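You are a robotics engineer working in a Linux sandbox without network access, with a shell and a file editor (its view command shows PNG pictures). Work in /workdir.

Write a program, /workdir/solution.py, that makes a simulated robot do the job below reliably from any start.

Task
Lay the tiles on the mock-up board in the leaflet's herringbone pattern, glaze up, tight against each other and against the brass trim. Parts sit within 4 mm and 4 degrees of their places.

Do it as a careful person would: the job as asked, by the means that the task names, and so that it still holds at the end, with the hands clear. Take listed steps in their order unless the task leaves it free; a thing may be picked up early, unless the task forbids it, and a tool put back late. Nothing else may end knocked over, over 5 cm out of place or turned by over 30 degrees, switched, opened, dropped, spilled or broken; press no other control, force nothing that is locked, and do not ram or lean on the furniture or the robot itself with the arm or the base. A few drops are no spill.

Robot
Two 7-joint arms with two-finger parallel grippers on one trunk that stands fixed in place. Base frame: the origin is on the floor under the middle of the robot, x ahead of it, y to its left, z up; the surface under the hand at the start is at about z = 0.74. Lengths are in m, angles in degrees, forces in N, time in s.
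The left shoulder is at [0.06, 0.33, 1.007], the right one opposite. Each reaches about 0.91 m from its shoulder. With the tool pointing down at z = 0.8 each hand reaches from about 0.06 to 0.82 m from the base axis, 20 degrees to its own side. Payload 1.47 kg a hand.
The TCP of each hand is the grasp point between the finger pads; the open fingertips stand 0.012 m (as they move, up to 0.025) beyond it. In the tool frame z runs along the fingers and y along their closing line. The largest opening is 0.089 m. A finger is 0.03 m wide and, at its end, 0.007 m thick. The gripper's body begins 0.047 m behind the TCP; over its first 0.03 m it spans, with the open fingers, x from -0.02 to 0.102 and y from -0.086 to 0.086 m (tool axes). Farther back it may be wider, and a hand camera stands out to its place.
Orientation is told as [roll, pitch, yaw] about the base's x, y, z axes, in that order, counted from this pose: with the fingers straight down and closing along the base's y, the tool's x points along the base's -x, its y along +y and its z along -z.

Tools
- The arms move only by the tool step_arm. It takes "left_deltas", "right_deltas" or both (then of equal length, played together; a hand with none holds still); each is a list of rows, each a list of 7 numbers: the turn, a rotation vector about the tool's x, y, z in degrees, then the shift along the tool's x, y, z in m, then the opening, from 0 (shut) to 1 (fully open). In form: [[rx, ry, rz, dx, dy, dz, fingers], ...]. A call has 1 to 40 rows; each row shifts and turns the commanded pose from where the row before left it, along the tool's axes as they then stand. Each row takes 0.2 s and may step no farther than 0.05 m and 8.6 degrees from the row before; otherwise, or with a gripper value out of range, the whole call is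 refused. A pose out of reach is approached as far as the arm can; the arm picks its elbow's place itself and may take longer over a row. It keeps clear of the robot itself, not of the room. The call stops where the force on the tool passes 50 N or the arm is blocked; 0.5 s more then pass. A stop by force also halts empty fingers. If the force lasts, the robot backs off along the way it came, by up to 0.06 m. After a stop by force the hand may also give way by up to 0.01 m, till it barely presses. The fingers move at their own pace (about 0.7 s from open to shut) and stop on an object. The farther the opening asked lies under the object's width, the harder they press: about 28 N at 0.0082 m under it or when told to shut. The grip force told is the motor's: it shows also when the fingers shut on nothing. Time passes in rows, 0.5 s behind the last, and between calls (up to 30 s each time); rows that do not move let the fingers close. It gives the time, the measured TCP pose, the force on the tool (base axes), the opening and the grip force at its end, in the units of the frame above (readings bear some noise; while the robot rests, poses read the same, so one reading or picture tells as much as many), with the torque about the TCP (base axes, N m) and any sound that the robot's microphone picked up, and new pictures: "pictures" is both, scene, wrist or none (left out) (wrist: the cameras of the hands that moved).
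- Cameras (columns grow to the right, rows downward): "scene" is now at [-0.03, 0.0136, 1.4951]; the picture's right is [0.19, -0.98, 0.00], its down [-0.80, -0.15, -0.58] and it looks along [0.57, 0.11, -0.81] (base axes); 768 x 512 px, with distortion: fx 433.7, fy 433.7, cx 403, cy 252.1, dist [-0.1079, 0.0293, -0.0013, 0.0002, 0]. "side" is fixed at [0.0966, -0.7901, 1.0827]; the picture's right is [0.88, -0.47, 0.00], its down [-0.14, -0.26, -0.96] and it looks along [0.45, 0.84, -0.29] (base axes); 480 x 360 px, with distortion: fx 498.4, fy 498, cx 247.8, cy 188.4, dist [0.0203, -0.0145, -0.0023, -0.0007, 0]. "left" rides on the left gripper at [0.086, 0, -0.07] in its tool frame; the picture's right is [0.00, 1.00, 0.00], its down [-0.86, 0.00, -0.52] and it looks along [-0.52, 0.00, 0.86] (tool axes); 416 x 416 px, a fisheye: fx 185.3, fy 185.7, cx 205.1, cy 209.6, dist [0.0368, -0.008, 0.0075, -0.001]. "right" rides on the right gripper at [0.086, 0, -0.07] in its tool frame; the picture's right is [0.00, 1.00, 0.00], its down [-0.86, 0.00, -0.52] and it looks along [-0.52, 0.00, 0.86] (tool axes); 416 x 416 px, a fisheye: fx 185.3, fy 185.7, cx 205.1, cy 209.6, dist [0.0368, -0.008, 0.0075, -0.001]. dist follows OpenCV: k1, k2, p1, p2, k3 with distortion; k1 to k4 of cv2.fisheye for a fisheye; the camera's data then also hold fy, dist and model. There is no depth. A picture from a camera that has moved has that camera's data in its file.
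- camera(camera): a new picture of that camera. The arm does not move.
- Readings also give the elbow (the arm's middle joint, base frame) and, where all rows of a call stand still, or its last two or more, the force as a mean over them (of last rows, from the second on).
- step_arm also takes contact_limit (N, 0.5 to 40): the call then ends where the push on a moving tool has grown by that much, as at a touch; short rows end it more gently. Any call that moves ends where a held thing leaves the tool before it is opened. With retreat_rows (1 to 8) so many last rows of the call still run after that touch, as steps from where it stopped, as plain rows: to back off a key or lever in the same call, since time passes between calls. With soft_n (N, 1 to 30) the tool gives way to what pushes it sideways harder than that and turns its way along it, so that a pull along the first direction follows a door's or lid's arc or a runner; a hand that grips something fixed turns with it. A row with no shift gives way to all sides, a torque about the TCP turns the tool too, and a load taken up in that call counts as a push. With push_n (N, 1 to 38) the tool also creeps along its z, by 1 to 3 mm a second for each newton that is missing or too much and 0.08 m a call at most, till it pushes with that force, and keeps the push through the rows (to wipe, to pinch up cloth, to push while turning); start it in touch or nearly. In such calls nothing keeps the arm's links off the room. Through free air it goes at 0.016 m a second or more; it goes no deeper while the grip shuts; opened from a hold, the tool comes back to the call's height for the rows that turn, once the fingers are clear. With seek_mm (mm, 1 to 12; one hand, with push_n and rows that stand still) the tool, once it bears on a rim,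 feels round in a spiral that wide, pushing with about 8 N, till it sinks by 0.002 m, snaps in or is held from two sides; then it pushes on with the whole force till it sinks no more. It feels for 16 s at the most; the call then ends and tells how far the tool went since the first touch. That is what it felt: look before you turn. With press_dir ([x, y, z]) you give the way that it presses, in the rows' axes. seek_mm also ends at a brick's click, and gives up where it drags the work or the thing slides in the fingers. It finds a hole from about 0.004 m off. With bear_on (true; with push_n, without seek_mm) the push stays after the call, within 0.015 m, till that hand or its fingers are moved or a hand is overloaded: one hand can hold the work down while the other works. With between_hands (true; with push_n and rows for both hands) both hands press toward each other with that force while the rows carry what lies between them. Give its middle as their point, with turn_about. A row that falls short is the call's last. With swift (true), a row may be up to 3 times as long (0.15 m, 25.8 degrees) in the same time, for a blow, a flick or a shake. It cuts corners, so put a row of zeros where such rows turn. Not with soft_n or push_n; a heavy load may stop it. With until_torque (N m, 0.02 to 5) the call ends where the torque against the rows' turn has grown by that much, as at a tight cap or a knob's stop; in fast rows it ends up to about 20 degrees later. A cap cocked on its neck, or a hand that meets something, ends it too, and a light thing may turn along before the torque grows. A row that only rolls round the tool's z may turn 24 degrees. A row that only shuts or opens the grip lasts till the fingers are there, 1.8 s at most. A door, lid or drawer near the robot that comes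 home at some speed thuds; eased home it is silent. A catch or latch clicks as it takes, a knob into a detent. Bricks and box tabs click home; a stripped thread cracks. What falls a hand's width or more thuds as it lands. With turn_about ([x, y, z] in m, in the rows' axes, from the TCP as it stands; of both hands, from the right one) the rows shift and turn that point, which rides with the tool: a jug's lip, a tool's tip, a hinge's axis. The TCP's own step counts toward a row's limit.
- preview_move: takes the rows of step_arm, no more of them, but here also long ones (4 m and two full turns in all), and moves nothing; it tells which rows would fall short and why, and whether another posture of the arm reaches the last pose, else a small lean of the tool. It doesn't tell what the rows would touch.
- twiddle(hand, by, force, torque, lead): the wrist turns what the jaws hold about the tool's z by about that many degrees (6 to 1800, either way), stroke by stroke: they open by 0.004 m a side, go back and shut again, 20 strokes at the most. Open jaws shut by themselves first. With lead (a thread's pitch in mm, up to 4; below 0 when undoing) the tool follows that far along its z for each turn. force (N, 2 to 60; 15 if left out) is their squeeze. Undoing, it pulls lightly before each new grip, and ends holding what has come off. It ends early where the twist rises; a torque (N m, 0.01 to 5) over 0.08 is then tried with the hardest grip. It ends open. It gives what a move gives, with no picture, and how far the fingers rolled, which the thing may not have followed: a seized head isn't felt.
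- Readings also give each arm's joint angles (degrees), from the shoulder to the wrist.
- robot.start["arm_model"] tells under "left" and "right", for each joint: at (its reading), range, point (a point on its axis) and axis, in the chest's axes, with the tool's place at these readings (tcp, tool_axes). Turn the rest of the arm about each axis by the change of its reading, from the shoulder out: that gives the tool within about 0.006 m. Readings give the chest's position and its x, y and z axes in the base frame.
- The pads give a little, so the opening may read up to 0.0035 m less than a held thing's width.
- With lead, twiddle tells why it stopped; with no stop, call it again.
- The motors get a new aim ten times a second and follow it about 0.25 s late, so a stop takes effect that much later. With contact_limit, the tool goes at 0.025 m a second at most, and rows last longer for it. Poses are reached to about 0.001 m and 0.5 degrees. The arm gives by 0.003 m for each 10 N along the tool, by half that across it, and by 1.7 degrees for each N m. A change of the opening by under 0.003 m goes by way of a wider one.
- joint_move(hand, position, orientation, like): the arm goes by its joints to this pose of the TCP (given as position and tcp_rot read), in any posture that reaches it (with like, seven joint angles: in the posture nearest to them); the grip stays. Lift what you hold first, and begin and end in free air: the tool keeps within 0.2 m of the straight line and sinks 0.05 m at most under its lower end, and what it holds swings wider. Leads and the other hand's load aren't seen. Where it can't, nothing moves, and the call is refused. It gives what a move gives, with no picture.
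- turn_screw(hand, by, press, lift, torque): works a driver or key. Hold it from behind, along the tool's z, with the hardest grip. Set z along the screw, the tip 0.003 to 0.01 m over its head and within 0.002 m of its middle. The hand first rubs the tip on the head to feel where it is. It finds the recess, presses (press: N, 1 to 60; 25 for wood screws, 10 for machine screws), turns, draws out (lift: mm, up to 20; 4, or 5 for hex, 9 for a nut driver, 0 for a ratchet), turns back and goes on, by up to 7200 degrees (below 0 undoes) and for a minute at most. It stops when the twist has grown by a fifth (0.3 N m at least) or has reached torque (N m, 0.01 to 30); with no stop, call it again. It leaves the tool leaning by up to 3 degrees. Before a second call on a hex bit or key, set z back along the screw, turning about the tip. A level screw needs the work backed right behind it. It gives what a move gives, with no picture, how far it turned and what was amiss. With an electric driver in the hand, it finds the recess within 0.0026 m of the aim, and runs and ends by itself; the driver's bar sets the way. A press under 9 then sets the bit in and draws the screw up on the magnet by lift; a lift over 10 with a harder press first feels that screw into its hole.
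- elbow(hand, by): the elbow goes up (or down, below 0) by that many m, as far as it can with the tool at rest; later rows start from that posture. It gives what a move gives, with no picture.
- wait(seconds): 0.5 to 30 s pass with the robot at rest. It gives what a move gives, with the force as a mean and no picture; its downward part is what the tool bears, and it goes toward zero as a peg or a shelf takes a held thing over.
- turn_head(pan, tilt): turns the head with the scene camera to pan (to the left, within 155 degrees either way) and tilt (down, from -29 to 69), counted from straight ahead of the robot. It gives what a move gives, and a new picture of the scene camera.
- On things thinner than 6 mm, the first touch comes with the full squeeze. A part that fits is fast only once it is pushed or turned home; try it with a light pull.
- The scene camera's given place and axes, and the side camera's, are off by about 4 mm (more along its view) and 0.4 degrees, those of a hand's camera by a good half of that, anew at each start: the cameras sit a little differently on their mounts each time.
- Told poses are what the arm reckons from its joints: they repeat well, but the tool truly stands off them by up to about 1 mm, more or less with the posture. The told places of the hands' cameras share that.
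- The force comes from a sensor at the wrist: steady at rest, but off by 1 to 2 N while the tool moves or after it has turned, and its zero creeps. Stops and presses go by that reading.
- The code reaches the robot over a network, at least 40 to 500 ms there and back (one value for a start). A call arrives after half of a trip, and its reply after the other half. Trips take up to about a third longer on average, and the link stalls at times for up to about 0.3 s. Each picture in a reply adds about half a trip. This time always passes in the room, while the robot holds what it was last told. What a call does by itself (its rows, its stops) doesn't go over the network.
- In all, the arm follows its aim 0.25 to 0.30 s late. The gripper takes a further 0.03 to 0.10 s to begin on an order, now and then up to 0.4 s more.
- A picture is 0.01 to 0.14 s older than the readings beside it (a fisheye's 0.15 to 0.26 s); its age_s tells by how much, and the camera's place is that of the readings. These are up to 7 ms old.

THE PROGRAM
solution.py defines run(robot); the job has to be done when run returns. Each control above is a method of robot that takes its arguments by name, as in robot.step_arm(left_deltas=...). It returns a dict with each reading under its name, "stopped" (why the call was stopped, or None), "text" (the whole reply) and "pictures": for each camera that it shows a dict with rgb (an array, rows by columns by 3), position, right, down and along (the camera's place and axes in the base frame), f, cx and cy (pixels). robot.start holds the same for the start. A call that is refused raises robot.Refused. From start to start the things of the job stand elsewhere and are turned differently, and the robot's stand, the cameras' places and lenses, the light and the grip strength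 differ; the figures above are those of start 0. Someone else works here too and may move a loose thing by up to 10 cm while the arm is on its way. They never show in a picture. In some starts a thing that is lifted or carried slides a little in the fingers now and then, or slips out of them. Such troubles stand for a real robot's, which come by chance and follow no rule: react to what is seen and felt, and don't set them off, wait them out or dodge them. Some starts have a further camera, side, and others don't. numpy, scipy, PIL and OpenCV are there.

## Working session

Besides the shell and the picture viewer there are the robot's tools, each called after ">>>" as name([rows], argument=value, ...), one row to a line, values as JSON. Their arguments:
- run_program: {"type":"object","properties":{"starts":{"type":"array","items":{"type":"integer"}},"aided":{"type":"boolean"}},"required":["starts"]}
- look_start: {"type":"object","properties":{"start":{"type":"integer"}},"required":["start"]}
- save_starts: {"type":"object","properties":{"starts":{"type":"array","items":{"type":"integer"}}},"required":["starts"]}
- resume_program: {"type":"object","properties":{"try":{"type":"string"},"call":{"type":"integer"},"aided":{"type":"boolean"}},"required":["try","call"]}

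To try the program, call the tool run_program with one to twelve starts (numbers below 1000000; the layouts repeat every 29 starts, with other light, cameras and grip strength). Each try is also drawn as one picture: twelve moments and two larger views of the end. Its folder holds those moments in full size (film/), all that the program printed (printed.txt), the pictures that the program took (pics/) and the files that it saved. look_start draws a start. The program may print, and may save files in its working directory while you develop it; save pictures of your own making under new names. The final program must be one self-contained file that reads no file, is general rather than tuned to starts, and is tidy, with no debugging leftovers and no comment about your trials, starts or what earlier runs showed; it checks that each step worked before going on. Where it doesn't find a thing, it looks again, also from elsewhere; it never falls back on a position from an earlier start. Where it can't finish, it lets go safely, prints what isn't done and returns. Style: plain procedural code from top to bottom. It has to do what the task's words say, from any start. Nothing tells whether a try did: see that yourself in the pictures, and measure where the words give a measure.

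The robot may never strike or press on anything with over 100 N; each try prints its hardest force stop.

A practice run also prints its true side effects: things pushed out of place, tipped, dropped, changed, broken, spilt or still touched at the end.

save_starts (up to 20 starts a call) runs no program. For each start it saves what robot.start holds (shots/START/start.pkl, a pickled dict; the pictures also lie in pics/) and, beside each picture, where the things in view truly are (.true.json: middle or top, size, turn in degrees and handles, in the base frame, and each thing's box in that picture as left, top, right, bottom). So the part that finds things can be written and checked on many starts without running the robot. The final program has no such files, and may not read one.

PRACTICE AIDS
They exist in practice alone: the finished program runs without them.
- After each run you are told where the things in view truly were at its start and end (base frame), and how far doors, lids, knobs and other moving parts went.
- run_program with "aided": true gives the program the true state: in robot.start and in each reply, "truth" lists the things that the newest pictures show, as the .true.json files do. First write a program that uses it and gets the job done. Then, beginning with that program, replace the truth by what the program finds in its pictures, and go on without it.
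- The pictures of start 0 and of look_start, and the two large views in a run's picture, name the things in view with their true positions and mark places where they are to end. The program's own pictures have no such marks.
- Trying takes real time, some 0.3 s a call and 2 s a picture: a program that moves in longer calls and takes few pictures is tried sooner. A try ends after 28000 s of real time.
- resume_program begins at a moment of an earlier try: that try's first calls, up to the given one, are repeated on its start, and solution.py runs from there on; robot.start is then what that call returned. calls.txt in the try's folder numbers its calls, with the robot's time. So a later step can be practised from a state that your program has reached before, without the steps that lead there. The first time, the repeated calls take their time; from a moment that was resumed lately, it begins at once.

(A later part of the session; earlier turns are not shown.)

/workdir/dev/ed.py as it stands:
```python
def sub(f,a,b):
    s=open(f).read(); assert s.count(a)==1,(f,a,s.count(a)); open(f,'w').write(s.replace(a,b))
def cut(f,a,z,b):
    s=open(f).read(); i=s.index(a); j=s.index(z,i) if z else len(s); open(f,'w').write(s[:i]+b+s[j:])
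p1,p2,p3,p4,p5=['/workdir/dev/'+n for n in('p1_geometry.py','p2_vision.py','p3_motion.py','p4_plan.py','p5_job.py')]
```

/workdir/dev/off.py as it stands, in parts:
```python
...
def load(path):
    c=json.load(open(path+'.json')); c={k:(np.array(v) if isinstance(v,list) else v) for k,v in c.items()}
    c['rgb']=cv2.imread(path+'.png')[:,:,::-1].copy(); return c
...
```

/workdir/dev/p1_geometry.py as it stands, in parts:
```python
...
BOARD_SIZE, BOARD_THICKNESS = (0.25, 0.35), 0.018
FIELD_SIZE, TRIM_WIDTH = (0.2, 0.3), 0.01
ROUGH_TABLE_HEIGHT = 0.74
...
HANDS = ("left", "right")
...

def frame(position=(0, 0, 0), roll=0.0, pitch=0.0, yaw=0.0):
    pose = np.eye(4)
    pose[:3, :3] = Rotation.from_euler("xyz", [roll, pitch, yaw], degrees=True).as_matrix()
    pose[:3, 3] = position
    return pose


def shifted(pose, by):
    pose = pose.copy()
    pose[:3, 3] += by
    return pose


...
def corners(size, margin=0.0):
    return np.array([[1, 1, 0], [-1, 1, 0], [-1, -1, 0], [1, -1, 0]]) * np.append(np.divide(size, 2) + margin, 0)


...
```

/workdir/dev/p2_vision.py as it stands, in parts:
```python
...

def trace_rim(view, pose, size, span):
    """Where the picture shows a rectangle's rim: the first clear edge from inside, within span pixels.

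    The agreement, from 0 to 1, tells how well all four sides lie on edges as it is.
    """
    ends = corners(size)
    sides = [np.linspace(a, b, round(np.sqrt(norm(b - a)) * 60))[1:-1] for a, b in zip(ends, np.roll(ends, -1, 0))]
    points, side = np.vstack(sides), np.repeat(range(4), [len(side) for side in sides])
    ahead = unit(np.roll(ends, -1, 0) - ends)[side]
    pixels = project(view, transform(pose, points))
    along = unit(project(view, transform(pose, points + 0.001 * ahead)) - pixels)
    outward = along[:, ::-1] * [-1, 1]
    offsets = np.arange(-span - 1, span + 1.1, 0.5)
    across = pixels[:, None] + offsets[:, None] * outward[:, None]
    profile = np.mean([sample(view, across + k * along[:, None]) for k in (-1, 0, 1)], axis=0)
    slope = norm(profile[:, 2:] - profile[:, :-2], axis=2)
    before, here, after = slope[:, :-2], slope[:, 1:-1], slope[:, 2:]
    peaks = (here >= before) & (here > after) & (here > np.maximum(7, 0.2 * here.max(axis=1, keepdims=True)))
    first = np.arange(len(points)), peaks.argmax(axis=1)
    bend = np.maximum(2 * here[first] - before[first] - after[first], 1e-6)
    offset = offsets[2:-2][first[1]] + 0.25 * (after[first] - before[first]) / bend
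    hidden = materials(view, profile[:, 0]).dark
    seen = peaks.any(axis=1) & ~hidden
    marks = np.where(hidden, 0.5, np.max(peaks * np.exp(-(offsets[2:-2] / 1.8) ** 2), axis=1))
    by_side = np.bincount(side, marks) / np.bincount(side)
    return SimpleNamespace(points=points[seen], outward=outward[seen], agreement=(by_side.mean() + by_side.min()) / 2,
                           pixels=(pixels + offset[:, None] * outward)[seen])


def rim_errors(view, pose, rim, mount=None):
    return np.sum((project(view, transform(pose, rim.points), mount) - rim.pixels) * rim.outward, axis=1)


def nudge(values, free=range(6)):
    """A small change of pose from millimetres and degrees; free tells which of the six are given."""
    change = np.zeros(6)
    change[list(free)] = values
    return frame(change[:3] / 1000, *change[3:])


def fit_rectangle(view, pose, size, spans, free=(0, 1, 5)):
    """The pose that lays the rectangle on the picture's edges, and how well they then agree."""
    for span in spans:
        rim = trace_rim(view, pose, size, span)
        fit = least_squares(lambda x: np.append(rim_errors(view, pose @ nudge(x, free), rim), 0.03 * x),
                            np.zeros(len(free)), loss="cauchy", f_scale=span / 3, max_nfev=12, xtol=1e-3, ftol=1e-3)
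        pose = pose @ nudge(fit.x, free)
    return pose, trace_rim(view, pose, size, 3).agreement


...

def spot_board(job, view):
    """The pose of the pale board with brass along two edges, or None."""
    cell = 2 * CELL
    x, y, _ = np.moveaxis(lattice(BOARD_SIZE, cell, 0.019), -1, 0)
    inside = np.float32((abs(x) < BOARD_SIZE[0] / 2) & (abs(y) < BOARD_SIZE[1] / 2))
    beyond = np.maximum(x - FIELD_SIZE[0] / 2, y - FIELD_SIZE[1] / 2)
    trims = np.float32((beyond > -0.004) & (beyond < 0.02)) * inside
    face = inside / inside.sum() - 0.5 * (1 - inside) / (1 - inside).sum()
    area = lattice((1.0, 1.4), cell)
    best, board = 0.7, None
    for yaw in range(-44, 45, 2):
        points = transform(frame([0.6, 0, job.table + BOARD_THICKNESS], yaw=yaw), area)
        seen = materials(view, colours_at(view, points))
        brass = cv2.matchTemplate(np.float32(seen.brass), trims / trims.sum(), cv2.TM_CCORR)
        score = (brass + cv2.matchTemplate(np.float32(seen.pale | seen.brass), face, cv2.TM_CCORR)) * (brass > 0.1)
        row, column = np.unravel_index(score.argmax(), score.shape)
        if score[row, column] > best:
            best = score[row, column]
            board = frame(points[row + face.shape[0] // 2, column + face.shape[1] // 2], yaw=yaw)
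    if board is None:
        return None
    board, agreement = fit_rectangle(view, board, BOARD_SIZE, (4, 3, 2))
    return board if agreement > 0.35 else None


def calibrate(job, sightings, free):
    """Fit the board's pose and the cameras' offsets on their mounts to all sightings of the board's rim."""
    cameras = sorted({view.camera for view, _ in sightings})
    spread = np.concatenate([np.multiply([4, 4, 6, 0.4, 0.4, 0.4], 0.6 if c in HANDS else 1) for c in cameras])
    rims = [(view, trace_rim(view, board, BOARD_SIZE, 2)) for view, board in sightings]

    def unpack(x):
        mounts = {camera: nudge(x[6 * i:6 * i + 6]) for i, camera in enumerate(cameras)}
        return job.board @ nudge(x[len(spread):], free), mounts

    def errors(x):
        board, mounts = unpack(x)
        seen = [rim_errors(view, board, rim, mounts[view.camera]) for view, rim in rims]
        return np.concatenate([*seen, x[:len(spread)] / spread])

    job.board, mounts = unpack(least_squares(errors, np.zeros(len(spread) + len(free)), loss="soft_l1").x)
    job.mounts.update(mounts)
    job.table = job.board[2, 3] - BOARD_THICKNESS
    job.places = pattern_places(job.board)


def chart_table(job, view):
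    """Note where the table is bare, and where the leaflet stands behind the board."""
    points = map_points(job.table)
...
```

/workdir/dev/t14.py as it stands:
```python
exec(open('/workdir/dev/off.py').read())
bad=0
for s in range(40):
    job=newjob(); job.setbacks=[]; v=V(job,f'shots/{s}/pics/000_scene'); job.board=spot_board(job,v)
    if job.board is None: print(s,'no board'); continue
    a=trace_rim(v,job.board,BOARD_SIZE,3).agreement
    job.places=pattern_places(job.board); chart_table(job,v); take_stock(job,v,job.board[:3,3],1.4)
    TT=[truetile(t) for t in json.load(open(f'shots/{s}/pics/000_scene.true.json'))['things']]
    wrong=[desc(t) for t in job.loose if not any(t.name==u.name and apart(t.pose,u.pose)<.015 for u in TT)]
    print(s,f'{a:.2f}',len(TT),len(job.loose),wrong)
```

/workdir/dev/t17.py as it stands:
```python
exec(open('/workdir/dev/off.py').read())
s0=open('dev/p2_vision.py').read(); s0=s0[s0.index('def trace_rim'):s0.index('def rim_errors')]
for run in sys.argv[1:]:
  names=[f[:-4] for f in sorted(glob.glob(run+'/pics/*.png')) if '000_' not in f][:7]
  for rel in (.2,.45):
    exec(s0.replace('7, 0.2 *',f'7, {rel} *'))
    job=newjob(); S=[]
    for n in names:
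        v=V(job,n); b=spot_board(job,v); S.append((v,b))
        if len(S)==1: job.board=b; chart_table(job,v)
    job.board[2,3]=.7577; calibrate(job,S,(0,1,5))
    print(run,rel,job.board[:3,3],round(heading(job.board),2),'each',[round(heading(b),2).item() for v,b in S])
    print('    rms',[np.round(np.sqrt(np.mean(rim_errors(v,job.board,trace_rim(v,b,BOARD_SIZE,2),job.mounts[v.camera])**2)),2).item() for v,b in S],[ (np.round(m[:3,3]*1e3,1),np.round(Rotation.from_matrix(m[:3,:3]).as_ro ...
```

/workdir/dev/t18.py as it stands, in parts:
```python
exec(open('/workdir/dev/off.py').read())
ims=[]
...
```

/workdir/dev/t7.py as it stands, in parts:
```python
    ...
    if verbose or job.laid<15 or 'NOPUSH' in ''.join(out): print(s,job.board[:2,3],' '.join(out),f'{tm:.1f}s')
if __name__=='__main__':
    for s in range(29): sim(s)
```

View /workdir/pics/z.png

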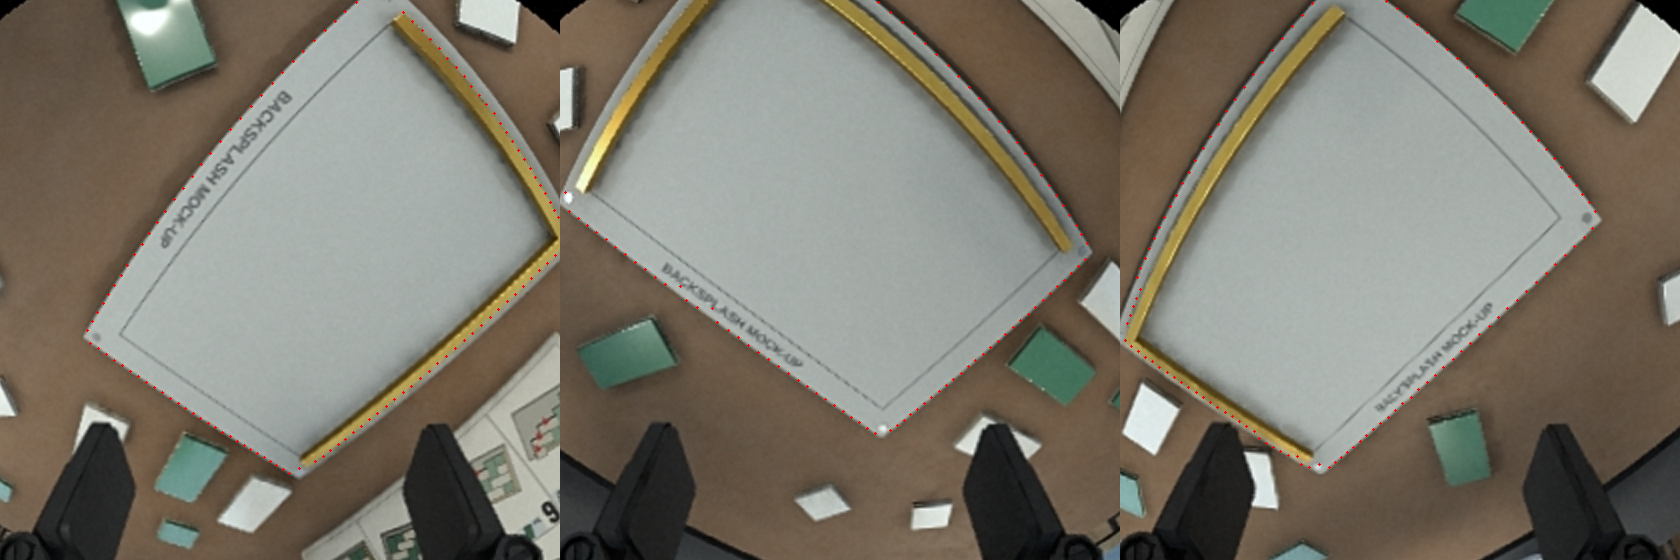

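```bash
cd /workdir; python3 - <<'E'
exec(open('dev/ed.py').read())
sub(p1,'FIELD_SIZE, TRIM_WIDTH = (0.2, 0.3), 0.01','FIELD_SIZE, TRIM_WIDTH, TRIMMED_SIDES = (0.2, 0.3), 0.01, (0, 3)')
cut(p2,'def trace_rim','    ends = corners(size)','''def trace_rim(view, pose, size, span, from_outside=()):
    """Where the picture shows a rectangle's rim, and how well all four sides lie on edges as it is, from 0 to 1.

    The rim is the first clear edge within span pixels: from inside, or from outside for the sides that are named.
    """
''')
sub(p2,'''    first = np.arange(len(points)), peaks.argmax(axis=1)
''','''    first = range(len(points)), np.where(np.isin(side, from_outside), -1 - peaks[:, ::-1].argmax(1), peaks.argmax(1))
''')
sub(p2,'def fit_rectangle(view, pose, size, spans, free=(0, 1, 5)):','def fit_rectangle(view, pose, size, spans, free=(0, 1, 5), from_outside=()):')
sub(p2,'        rim = trace_rim(view, pose, size, span)','        rim = trace_rim(view, pose, size, span, from_outside)')
sub(p2,'BOARD_SIZE, (4, 3, 2))','BOARD_SIZE, (4, 3, 2), from_outside=TRIMMED_SIDES)')
sub(p2,'trace_rim(view, board, BOARD_SIZE, 2)','trace_rim(view, board, BOARD_SIZE, 3, TRIMMED_SIDES)')
E
sed -i 's/trace_rim(v,b,BOARD_SIZE,2)/trace_rim(v,b,BOARD_SIZE,3,TRIMMED_SIDES)/' dev/t17.py
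python3 dev/t17.py runs/007_start0 runs/008_start0 runs/008_start2 | sed 's/array//g'
```

```text
Traceback (most recent call last):
  File "/workdir/dev/t17.py", line 11, in <module>
    job.board[2,3]=.7577; calibrate(job,S,(0,1,5))
                          ~~~~~~~~~^^^^^^^^^^^^^^^
  File "/workdir/dev/p2_vision.py", line 148, in calibrate
    rims = [(view, trace_rim(view, board, BOARD_SIZE, 3, TRIMMED_SIDES)) for view, board in sightings]
                   ~~~~~~~~~^^^^^^^^^^^^^^^^^^^^^^^^^^^^^^^^^^^^^^^^^^^
  File "<string>", line 10, in trace_rim
  File "/workdir/dev/p1_geometry.py", line 75, in transform
    return np.asarray(points) @ pose[:3, :3].T + pose[:3, 3]
                                ~~~~^^^^^^^^
TypeError: 'NoneType' object is not subscriptable
```

```bash
cd /workdir; python3 - <<'E'
exec(open('dev/ed.py').read())
sub(p2,'''def spot_board(job, view):''','''def board_rim(view, board):
    pose = fit_rectangle(view, board, BOARD_SIZE, (5, 3), range(6), TRIMMED_SIDES)[0]
    return trace_rim(view, pose, BOARD_SIZE, 2, TRIMMED_SIDES)


def spot_board(job, view):''')
sub(p2,'''    board, agreement = fit_rectangle(view, board, BOARD_SIZE, (4, 3, 2), from_outside=TRIMMED_SIDES)
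    return board if agreement > 0.35 else None''','''    board = fit_rectangle(view, board, BOARD_SIZE, (6, 4), from_outside=TRIMMED_SIDES)[0]
    return board if board_rim(view, board).agreement > 0.5 else None''')
sub(p2,'trace_rim(view, board, BOARD_SIZE, 3, TRIMMED_SIDES)','board_rim(view, board)')
E
sed -i 's/trace_rim(v,b,BOARD_SIZE,3,TRIMMED_SIDES)/board_rim(v,b)/; s/\[round(heading(b),2).item() for v,b in S\]/[round(board_rim(v,b).agreement,2).item() for v,b in S]/' dev/t17.py
python3 dev/t17.py runs/007_start0 runs/008_start0 runs/008_start2 | sed 's/array//g'
```

```text
runs/007_start0 0.2 [0.6121 0.151  0.7577] 0.56 each [0.98, 1.0, 0.68, 0.91, 0.97, 0.66, 0.9]
    rms [0.18, 0.31, 1.22, 0.77, 0.83, 1.6, 1.05] [(([-1.7,  0.6,  0.5]), ([-0.19,  0.4 , -0.68])), (([0.2, 4.1, 7.8]), ([ 0.67,  0.42, -0.81]))]
runs/007_start0 0.45 [0.6103 0.1508 0.7577] 0.54 each [0.99, 1.0, 0.96, 0.99, 0.97, 0.99, 0.99]
    rms [0.17, 0.4, 0.47, 0.48, 0.34, 0.16, 0.19] [(([-1.8, -0.2, -0.5]), ([-0.23,  0.36, -0.37])), (([0.6, 0.6, 5.7]), ([ 0.19,  0.33, -0.71]))]
runs/008_start0 0.2 [0.612  0.1505 0.7577] 0.26 each [0.98, 1.0, 0.58, 0.91, 0.99, 0.72, 0.9]
    rms [0.17, 0.24, 1.62, 0.67, 0.62, 1.51, 1.14] [(([-2.8,  1.6,  1. ]), ([-0.08,  0.43, -0.17])), (([1.1, 1.2, 7.1]), ([ 0.24,  0.08, -0.52]))]
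runs/008_start0 0.45 [0.6103 0.1506 0.7577] 0.36 each [0.98, 1.0, 0.96, 0.99, 0.99, 1.0, 0.99]
    rms [0.18, 0.46, 0.34, 0.35, 0.26, 0.17, 0.18] [(([-1.4, -0.7, -0.3]), ([-0.32,  0.27, -0.27])), (([1.3, 0.4, 5.5]), ([ 0.19,  0.02, -0.65]))]
runs/008_start2 0.2 [0.6624 0.0502 0.7577] 0.15 each [0.97, 1.0, 0.61, 0.89, 0.93, 0.65, 0.81]
    rms [0.2, 0.6, 1.61, 0.8, 0.74, 1.25, 1.21] [(([-0.7,  3.2,  2. ]), ([0.32, 0.4 , 0.04])), (([0.3, 1.2, 1.7]), ([ 0.11,  0.29, -0.19]))]
runs/008_start2 0.45 [0.6604 0.0504 0.7577] 0.29 each [0.97, 1.0, 1.0, 0.99, 0.93, 0.99, 0.99]
    rms [0.2, 0.53, 0.36, 0.24, 0.37, 0.27, 0.35] [(([ 1.3, -0.2,  0. ]), ([-0.1 ,  0.27, -0.27])), (([0.3, 0.7, 0.3]), ([ 0.1 ,  0.25, -0.38]))]
```

```bash
cd /workdir; python3 - <<'E'
exec(open('dev/ed.py').read())
sub(p1,'FIELD_SIZE, TRIM_WIDTH, TRIMMED_SIDES = (0.2, 0.3), 0.01, (0, 3)','FIELD_SIZE, TRIM_WIDTH = (0.2, 0.3), 0.01')
cut(p2,'def trace_rim','    ends = corners(size)','''def trace_rim(view, pose, size, span):
    """Where the picture shows a rectangle's rim, and how well all four sides lie on edges as it is, from 0 to 1.

    A tile's rim is the innermost edge within span pixels. The board's is a strong edge, along the trims the outermost.
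    """
    is_board = size == BOARD_SIZE
''')
cut(p2,'    peaks = (here','    bend =','''    least = np.maximum(7, (0.45 if is_board else 0.2) * here.max(axis=1, keepdims=True))
    peaks = (here >= before) & (here > after) & (here > least)
    trimmed = is_board & np.isin(side, (0, 3))
    first = range(len(points)), np.where(trimmed, -1 - peaks[:, ::-1].argmax(axis=1), peaks.argmax(axis=1))
''')
s=open(p2).read().replace(', from_outside=()','').replace(', from_outside=TRIMMED_SIDES','').replace(', from_outside','').replace(', TRIMMED_SIDES',''); open(p2,'w').write(s)
cut(p2,'def calibrate','    job.mounts.update','''def calibrate(job, sightings, free):
    """Fit the board's pose and the cameras' offsets on their mounts to all sightings of the board's rim.

    Each sighting may also be off by about a millimetre on its own, as the arm's told poses are.
    """
    cameras = sorted({view.camera for view, _ in sightings})
    spread = np.concatenate([np.multiply([4, 4, 6, 0.4, 0.4, 0.4], 0.6 if c in HANDS else 1) for c in cameras])
    rims = [(view, board_rim(view, board)) for view, board in sightings]
    ends = np.cumsum([len(spread), 3 * len(rims), len(free)])

    def unpack(x):
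        offsets, slips, change = np.split(x, ends[:2])
        mounts = dict(zip(cameras, map(nudge, offsets.reshape(-1, 6))))
        return job.board @ nudge(change, free), mounts, slips.reshape(-1, 3), offsets / spread

    def errors(x):
        board, mounts, slips, offsets = unpack(x)
        seen = [rim_errors(view, shifted(board, slip / 1000), rim, mounts[view.camera])
                for (view, rim), slip in zip(rims, slips)]
        return np.concatenate([*seen, *slips, offsets])

    job.board, mounts, _, _ = unpack(least_squares(errors, np.zeros(ends[-1]), loss="soft_l1").x)
''')
E
sed -i 's/for rel in (.2,.45)/for rel in (.2,)/' dev/t17.py
time python3 dev/t17.py runs/007_start0 runs/008_start0 runs/008_start2 | sed 's/array//g'; python3 dev/t14.py | cut -c1-12 | tr '\n' ' '
grep -n "" runs/008_start2/calls.txt | sed -n '85,92p'; ls runs/008_start2/pics | grep png | sed -n '28,36p'
```

```text
runs/007_start0 0.2 [0.6104 0.1505 0.7577] -0.03 each [0.99, 1.0, 0.96, 0.99, 0.97, 0.99, 0.99]
    rms [0.16, 0.51, 0.38, 0.61, 0.4, 0.18, 0.18] [(([-0.4, -0.6, -0.6]), ([-0.28,  0.  ,  0.05])), (([0.5, 0.7, 5.5]), ([ 0.19,  0.12, -0.12]))]
runs/008_start0 0.2 [0.6103 0.1503 0.7577] -0.05 each [0.98, 1.0, 0.96, 0.99, 0.99, 1.0, 0.99]
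    rms [0.17, 0.69, 0.21, 0.34, 0.27, 0.22, 0.18] [(([-0.6, -0.4, -0.3]), ([-0.27,  0.04,  0.07])), (([0.4, 0.3, 5.1]), ([ 0.11,  0.03, -0.16]))]
runs/008_start2 0.2 [0.6603 0.0503 0.7577] -0.05 each [0.97, 1.0, 1.0, 0.99, 0.93, 0.99, 0.99]
    rms [0.2, 0.6, 0.35, 0.23, 0.36, 0.25, 0.4] [(([1.2, 0. , 0.1]), ([-0.06,  0.15,  0.05])), (([1.1, 0.3, 0.1]), ([ 0.02,  0.  , -0.11]))]
0 0.85 15 14 1 0.90 15 14 2 0.70 15 15 3 0.72 15 14 4 0.78 15 15 5 0.52 15 15 6 0.83 15 15 7 0.95 15 15 8 0.62 15 14 9 0.65 15 15 10 0.58 15 1 11 0.87 15 1 12 0.60 15 1 13 0.86 15 1 14 0.82 15 1 15 0.64 15 1 16 0.76 15 1 17 0.82 15 1 18 0.83 15 1 19 0.80 15 1 20 0.79 15 1 21 0.86 15 1 22 0.82 15 1 23 0.81 15 1 24 0.78 15 1 25 0.84 15 1 26 0.86 15 1 27 0.64 15 1 28 0.62 15 1 29 0.76 15 1 30 0.51 15 1 31 0.72 15 1 32 0.53 15 1 33 0.94 15 1 34 no board 35 0.92 15 1 36 0.90 15 1 37 0.81 15 1 38 0.64 15 1 39 0.54 15 1 85:85 234.7 s step_arm
86:86 236.3 s step_arm
87:87 242.2 s step_arm
88:88 244.1 s step_arm
89:89 249.1 s step_arm
90:90 250.6 s step_arm
91:91 252.2 s step_arm
92:92 257.1 s step_arm
104_left.png
109_left.png
113_left.png
120_left.png
130_left.png
134_scene.png
135_right.png
139_right.png
143_right.png
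real	0m11.370s
user	0m12.222s
sys	0m0.126s
```

```bash
cd /workdir; cat > dev/t19.py <<'E'
exec(open('/workdir/dev/off.py').read())
def held_pics(run):
    out=[]
    for f in sorted(glob.glob(run+'/pics/*.json')):
        if 'scene' in f or 'side' in f or 'true' in f: continue
        c=json.load(open(f)); R=np.column_stack([c['right'],c['down'],c['along']])
        Rt=np.array([[0,-.855,-.518],[1,0,0],[0,-.518,.855]]); T=R@Rt.T; p=np.array(c['position'])-T@[.086,0,-.07]
        if abs(p[2]-.81)<.004: out.append(f[:-5])
    return out
if __name__=='__main__':
    P=held_pics('runs/008_start2')[:8]+held_pics('runs/008_start0')[:1]+held_pics('runs/007_start0')[:3]
    ims=[cv2.imread(p+'.png')[70:370,55:355] for p in P]
    for p,im in zip(P,ims): cv2.putText(im,p[5:15]+p[-9:],(3,14),0,.5,(0,255,255))
    cv2.imwrite('pics/z.png',np.vstack([np.hstack(ims[i:i+4]) for i in (0,4,8)]))
E
python3 dev/t19.py
```

```text
(no output)
```

View /workdir/pics/z.png

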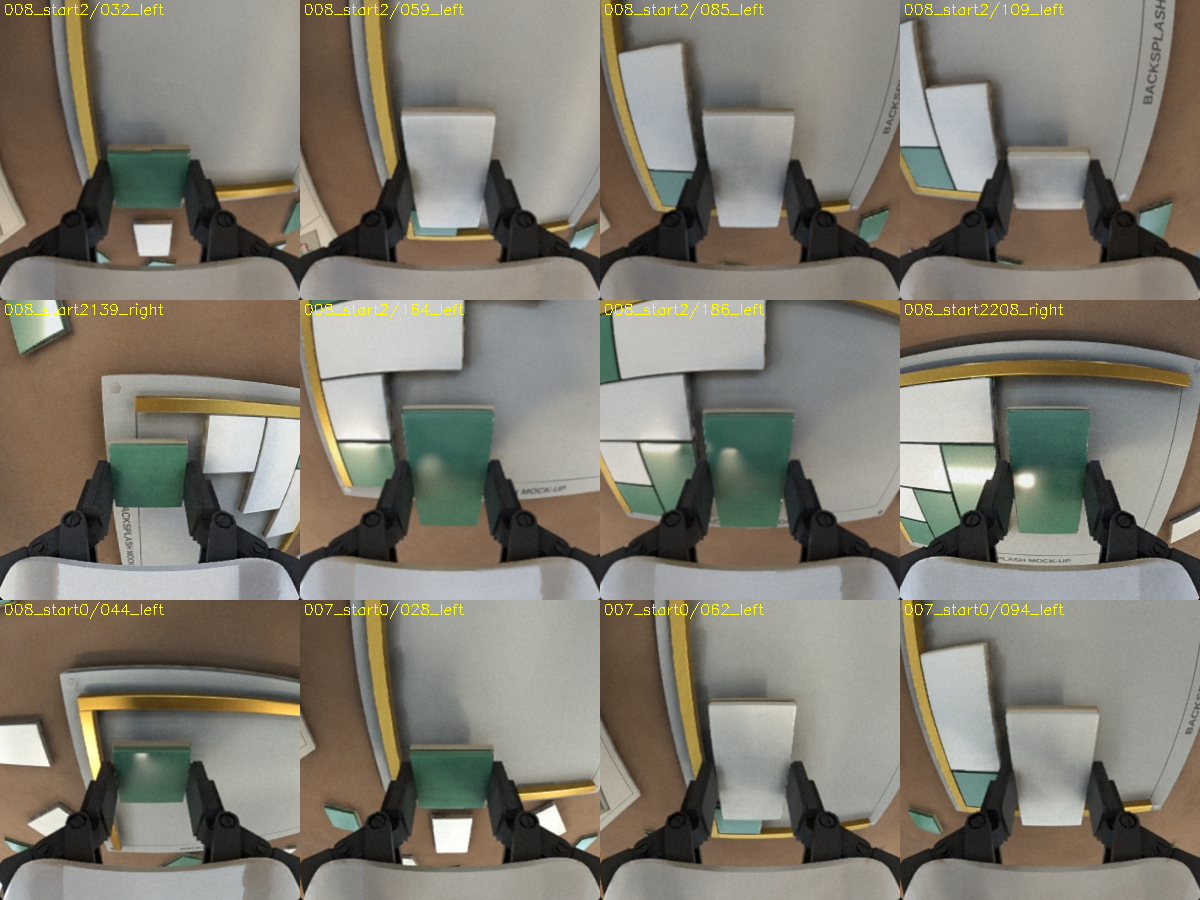

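```bash
cd /workdir; ls dev runs; wc -l dev/p*.py; cat dev/p1_geometry.py
```

```text
dev:
base.py
build.sh
cal7.pkl
cam.py
ed.py
kin.py
layouts.pkl
logger.py
mont.py
mot.py
off.py
old1
p1_geometry.py
p2_vision.py
p3_motion.py
p4_plan.py
p5_job.py
t1.py
t10.py
t11.py
t12.py
t13.py
t14.py
t15.py
t16.py
t17.py
t18.py
t19.py
t2.py
t3.py
t4.py
t5.py
t6.py
t7.py
t8.py
t9.py

runs:
002_start1
004_start0
005_start0
006_start4
007_start0
008_start0
008_start2
  181 dev/p1_geometry.py
  349 dev/p2_vision.py
  173 dev/p3_motion.py
  214 dev/p4_plan.py
  335 dev/p5_job.py
 1252 total
"""Lay the backsplash tiles on the mock-up board in the leaflet's herringbone pattern.

The head camera finds the board and the loose tiles, a hand camera measures each tile from close by.
A tile is gripped across its width, set down a finger's thickness short of its place and pushed home
from its two free sides. Poses are 4 x 4 matrices in the base frame. A tile's or the board's pose is
the middle of its top face; a tile's x runs along its length, the board's x and y point at the trims.
"""
from itertools import product
from types import SimpleNamespace

import cv2
import numpy as np
from numpy.linalg import inv, norm
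from scipy.optimize import least_squares, linprog
from scipy.spatial.transform import Rotation

SIDE, THICKNESS, BEVEL, TIGHT_PITCH = 0.05, 0.01, 0.0014, 0.0497
BOARD_SIZE, BOARD_THICKNESS = (0.25, 0.35), 0.018
FIELD_SIZE, TRIM_WIDTH = (0.2, 0.3), 0.01
ROUGH_TABLE_HEIGHT = 0.74

# The leaflet's steps 2 to 6, a line each: colour, row and column from the trim's corner, rows, columns.
PATTERN = [
    ("green", 0, 0, 1, 1), ("white", 0, 1, 1, 2), ("white", 1, 0, 1, 2),
    ("white", 2, 0, 1, 1), ("green", 3, 0, 1, 1), ("green", 2, 1, 2, 1),
    ("green", 1, 2, 2, 1), ("green", 0, 3, 2, 1), ("green", 0, 4, 1, 1),
    ("white", 0, 5, 1, 1), ("white", 1, 4, 1, 2), ("white", 2, 3, 1, 2),
    ("white", 3, 2, 1, 2), ("green", 3, 4, 1, 1), ("green", 2, 5, 2, 1),
]

HANDS = ("left", "right")
TOOL_LENGTH, WRIST_OFFSET = 0.247, 0.076
STRETCH_RANGE, TWIST_LIMIT = (0.17, 0.635), 150
FULL_OPENING, FINGER_WIDTH, FINGER_THICKNESS = 0.0888, 0.03, 0.007
GRIP_OPENING, RELEASE_OPENING, DRAG_OPENING = 0.036, 0.056, 0.015
HOVER, CARRY_CLEARANCE = 0.065, 0.018
FINGER_ROOM, PUSH_HEIGHT, PUSH_BEYOND = 0.015, 0.003, 0.007
HEAD_TURNS = ((0, 0), (25, 0), (-25, 0), (0, -12), (0, 12))
SNUG, FAIR, SQUARE = 0.002, 0.0035, 2.5
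MOST_SETBACKS = 30

CELL = 0.002
MAP_CORNER, MAP_SHAPE = np.array([0.1, -1.0]), (550, 1000)
UP = np.array([0.0, 0.0, 1.0])


class Setback(Exception):
    """A step did not work out; the job goes on from a fresh look at the table."""


# ---------------------------------------------------------------- geometry

def unit(vector):
    return vector / norm(vector, axis=-1, keepdims=True)


def frame(position=(0, 0, 0), roll=0.0, pitch=0.0, yaw=0.0):
    pose = np.eye(4)
    pose[:3, :3] = Rotation.from_euler("xyz", [roll, pitch, yaw], degrees=True).as_matrix()
    pose[:3, 3] = position
    return pose


def shifted(pose, by):
    pose = pose.copy()
    pose[:3, 3] += by
    return pose


def levelled(pose, height):
    return frame([*pose[:2, 3], height], yaw=heading(pose))


def transform(pose, points):
    return np.asarray(points) @ pose[:3, :3].T + pose[:3, 3]


def heading(pose):
    return np.degrees(np.arctan2(pose[1, 0], pose[0, 0]))


def tilt(pose):
    return np.degrees(np.arccos(min(1.0, abs(pose[2, 2]))))


def apart(a, b):
    return norm(a[:2, 3] - b[:2, 3])


def angle_between(a, b):
    return np.degrees(np.arccos(np.clip((np.sum(a[:3, :3] * b[:3, :3]) - 1) / 2, -1, 1)))


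def corners(size, margin=0.0):
    return np.array([[1, 1, 0], [-1, 1, 0], [-1, -1, 0], [1, -1, 0]]) * np.append(np.divide(size, 2) + margin, 0)


def lattice(size, spacing, margin=0.0):
    """Points that cover a rectangle about the origin, as rows by columns by 3."""
    spans = [side + 2 * margin for side in size]
    x, y = np.meshgrid(*[np.linspace(-s / 2, s / 2, round(s / spacing) + 1) for s in spans], indexing="ij")
    return np.stack([x, y, np.zeros_like(x)], axis=-1)


def make_tile(colour, length, pose):
    name = f"{colour} {'half ' if length < 1.5 * SIDE else ''}tile"
    return SimpleNamespace(name=name, colour=colour, size=(length, SIDE), pose=pose,
                           face=(length - 2 * BEVEL, SIDE - 2 * BEVEL))


def moved(tile, pose):
    return make_tile(tile.colour, tile.size[0], pose)


def face_points(tile):
    return transform(tile.pose, lattice(tile.size, 0.005, -0.005))


def symmetries(tile):
    return range(0, 360, 90 if tile.size[0] == SIDE else 180)


def overlap(a, b):
    """The share of the smaller tile that the other one covers, seen from above."""
    if apart(a.pose, b.pose) > 3 * SIDE:
        return 0.0
    outlines = [np.float32(1000 * transform(t.pose, corners(t.size))[:, :2]) for t in (a, b)]
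    return cv2.intersectConvexConvex(*outlines)[0] / (1e6 * SIDE * min(a.size[0], b.size[0]))


def on_table(job, tile):
    return tile.pose[2, 3] < job.table + THICKNESS + 0.003


def pattern_places(board):
    places = []
    for colour, row, column, rows, columns in PATTERN:
        middle = np.divide(FIELD_SIZE, 2) - TIGHT_PITCH * np.array([row + rows / 2, column + columns / 2])
        pose = board @ frame([*middle, THICKNESS], yaw=90 if columns > rows else 0)
        places.append(make_tile(colour, SIDE * rows * columns, pose))
    return places


def misfit(job, tile, place):
    """How far the tile has still to go along the board's axes, and by how many degrees it is askew."""
    period = symmetries(tile).step
    askew = (heading(inv(place.pose) @ tile.pose) + period / 2) % period - period / 2
    return (place.pose[:3, 3] - tile.pose[:3, 3]) @ job.board[:3, :3], abs(askew)


# ---------------------------------------------------------------- the map of the table

def map_points(height):
    rows, columns = np.indices(MAP_SHAPE)
    return np.dstack([MAP_CORNER[0] + CELL * rows, MAP_CORNER[1] + CELL * columns, np.full(MAP_SHAPE, height)])


def look_up(grid, points):
    index = np.clip(np.rint((points[..., :2] - MAP_CORNER) / CELL).astype(int), 0, np.subtract(MAP_SHAPE, 1))
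    return grid[index[..., 0], index[..., 1]]


def height_map(job, tiles=()):
    """The height of the table, the board with its trims and laid tiles, the given tiles and the leaflet."""
    depth, width = FIELD_SIZE
    slabs = [(job.board, BOARD_SIZE),
             (job.board @ frame([(depth + TRIM_WIDTH) / 2, TRIM_WIDTH / 2, THICKNESS]), (TRIM_WIDTH, width + TRIM_WIDTH)),
             (job.board @ frame([0, (width + TRIM_WIDTH) / 2, THICKNESS]), (depth, TRIM_WIDTH))]
    slabs += [(tile.pose, tile.size) for tile in [*job.places[:job.laid], *tiles]]
    heights = np.full(MAP_SHAPE, job.table, np.float32)
    for pose, size in sorted(slabs, key=lambda slab: slab[0][2, 3]):
        cells = (transform(pose, corners(size, -CELL / 2))[:, :2] - MAP_CORNER) / CELL
        cv2.fillConvexPoly(heights, np.int32(np.rint(16 * cells[:, ::-1])), float(pose[2, 3]), shift=4)
    heights[job.leaflet] = job.table + 0.3
    return heights


def surroundings(job, tile):
    return height_map(job, [other for other in job.loose if other is not tile])
```

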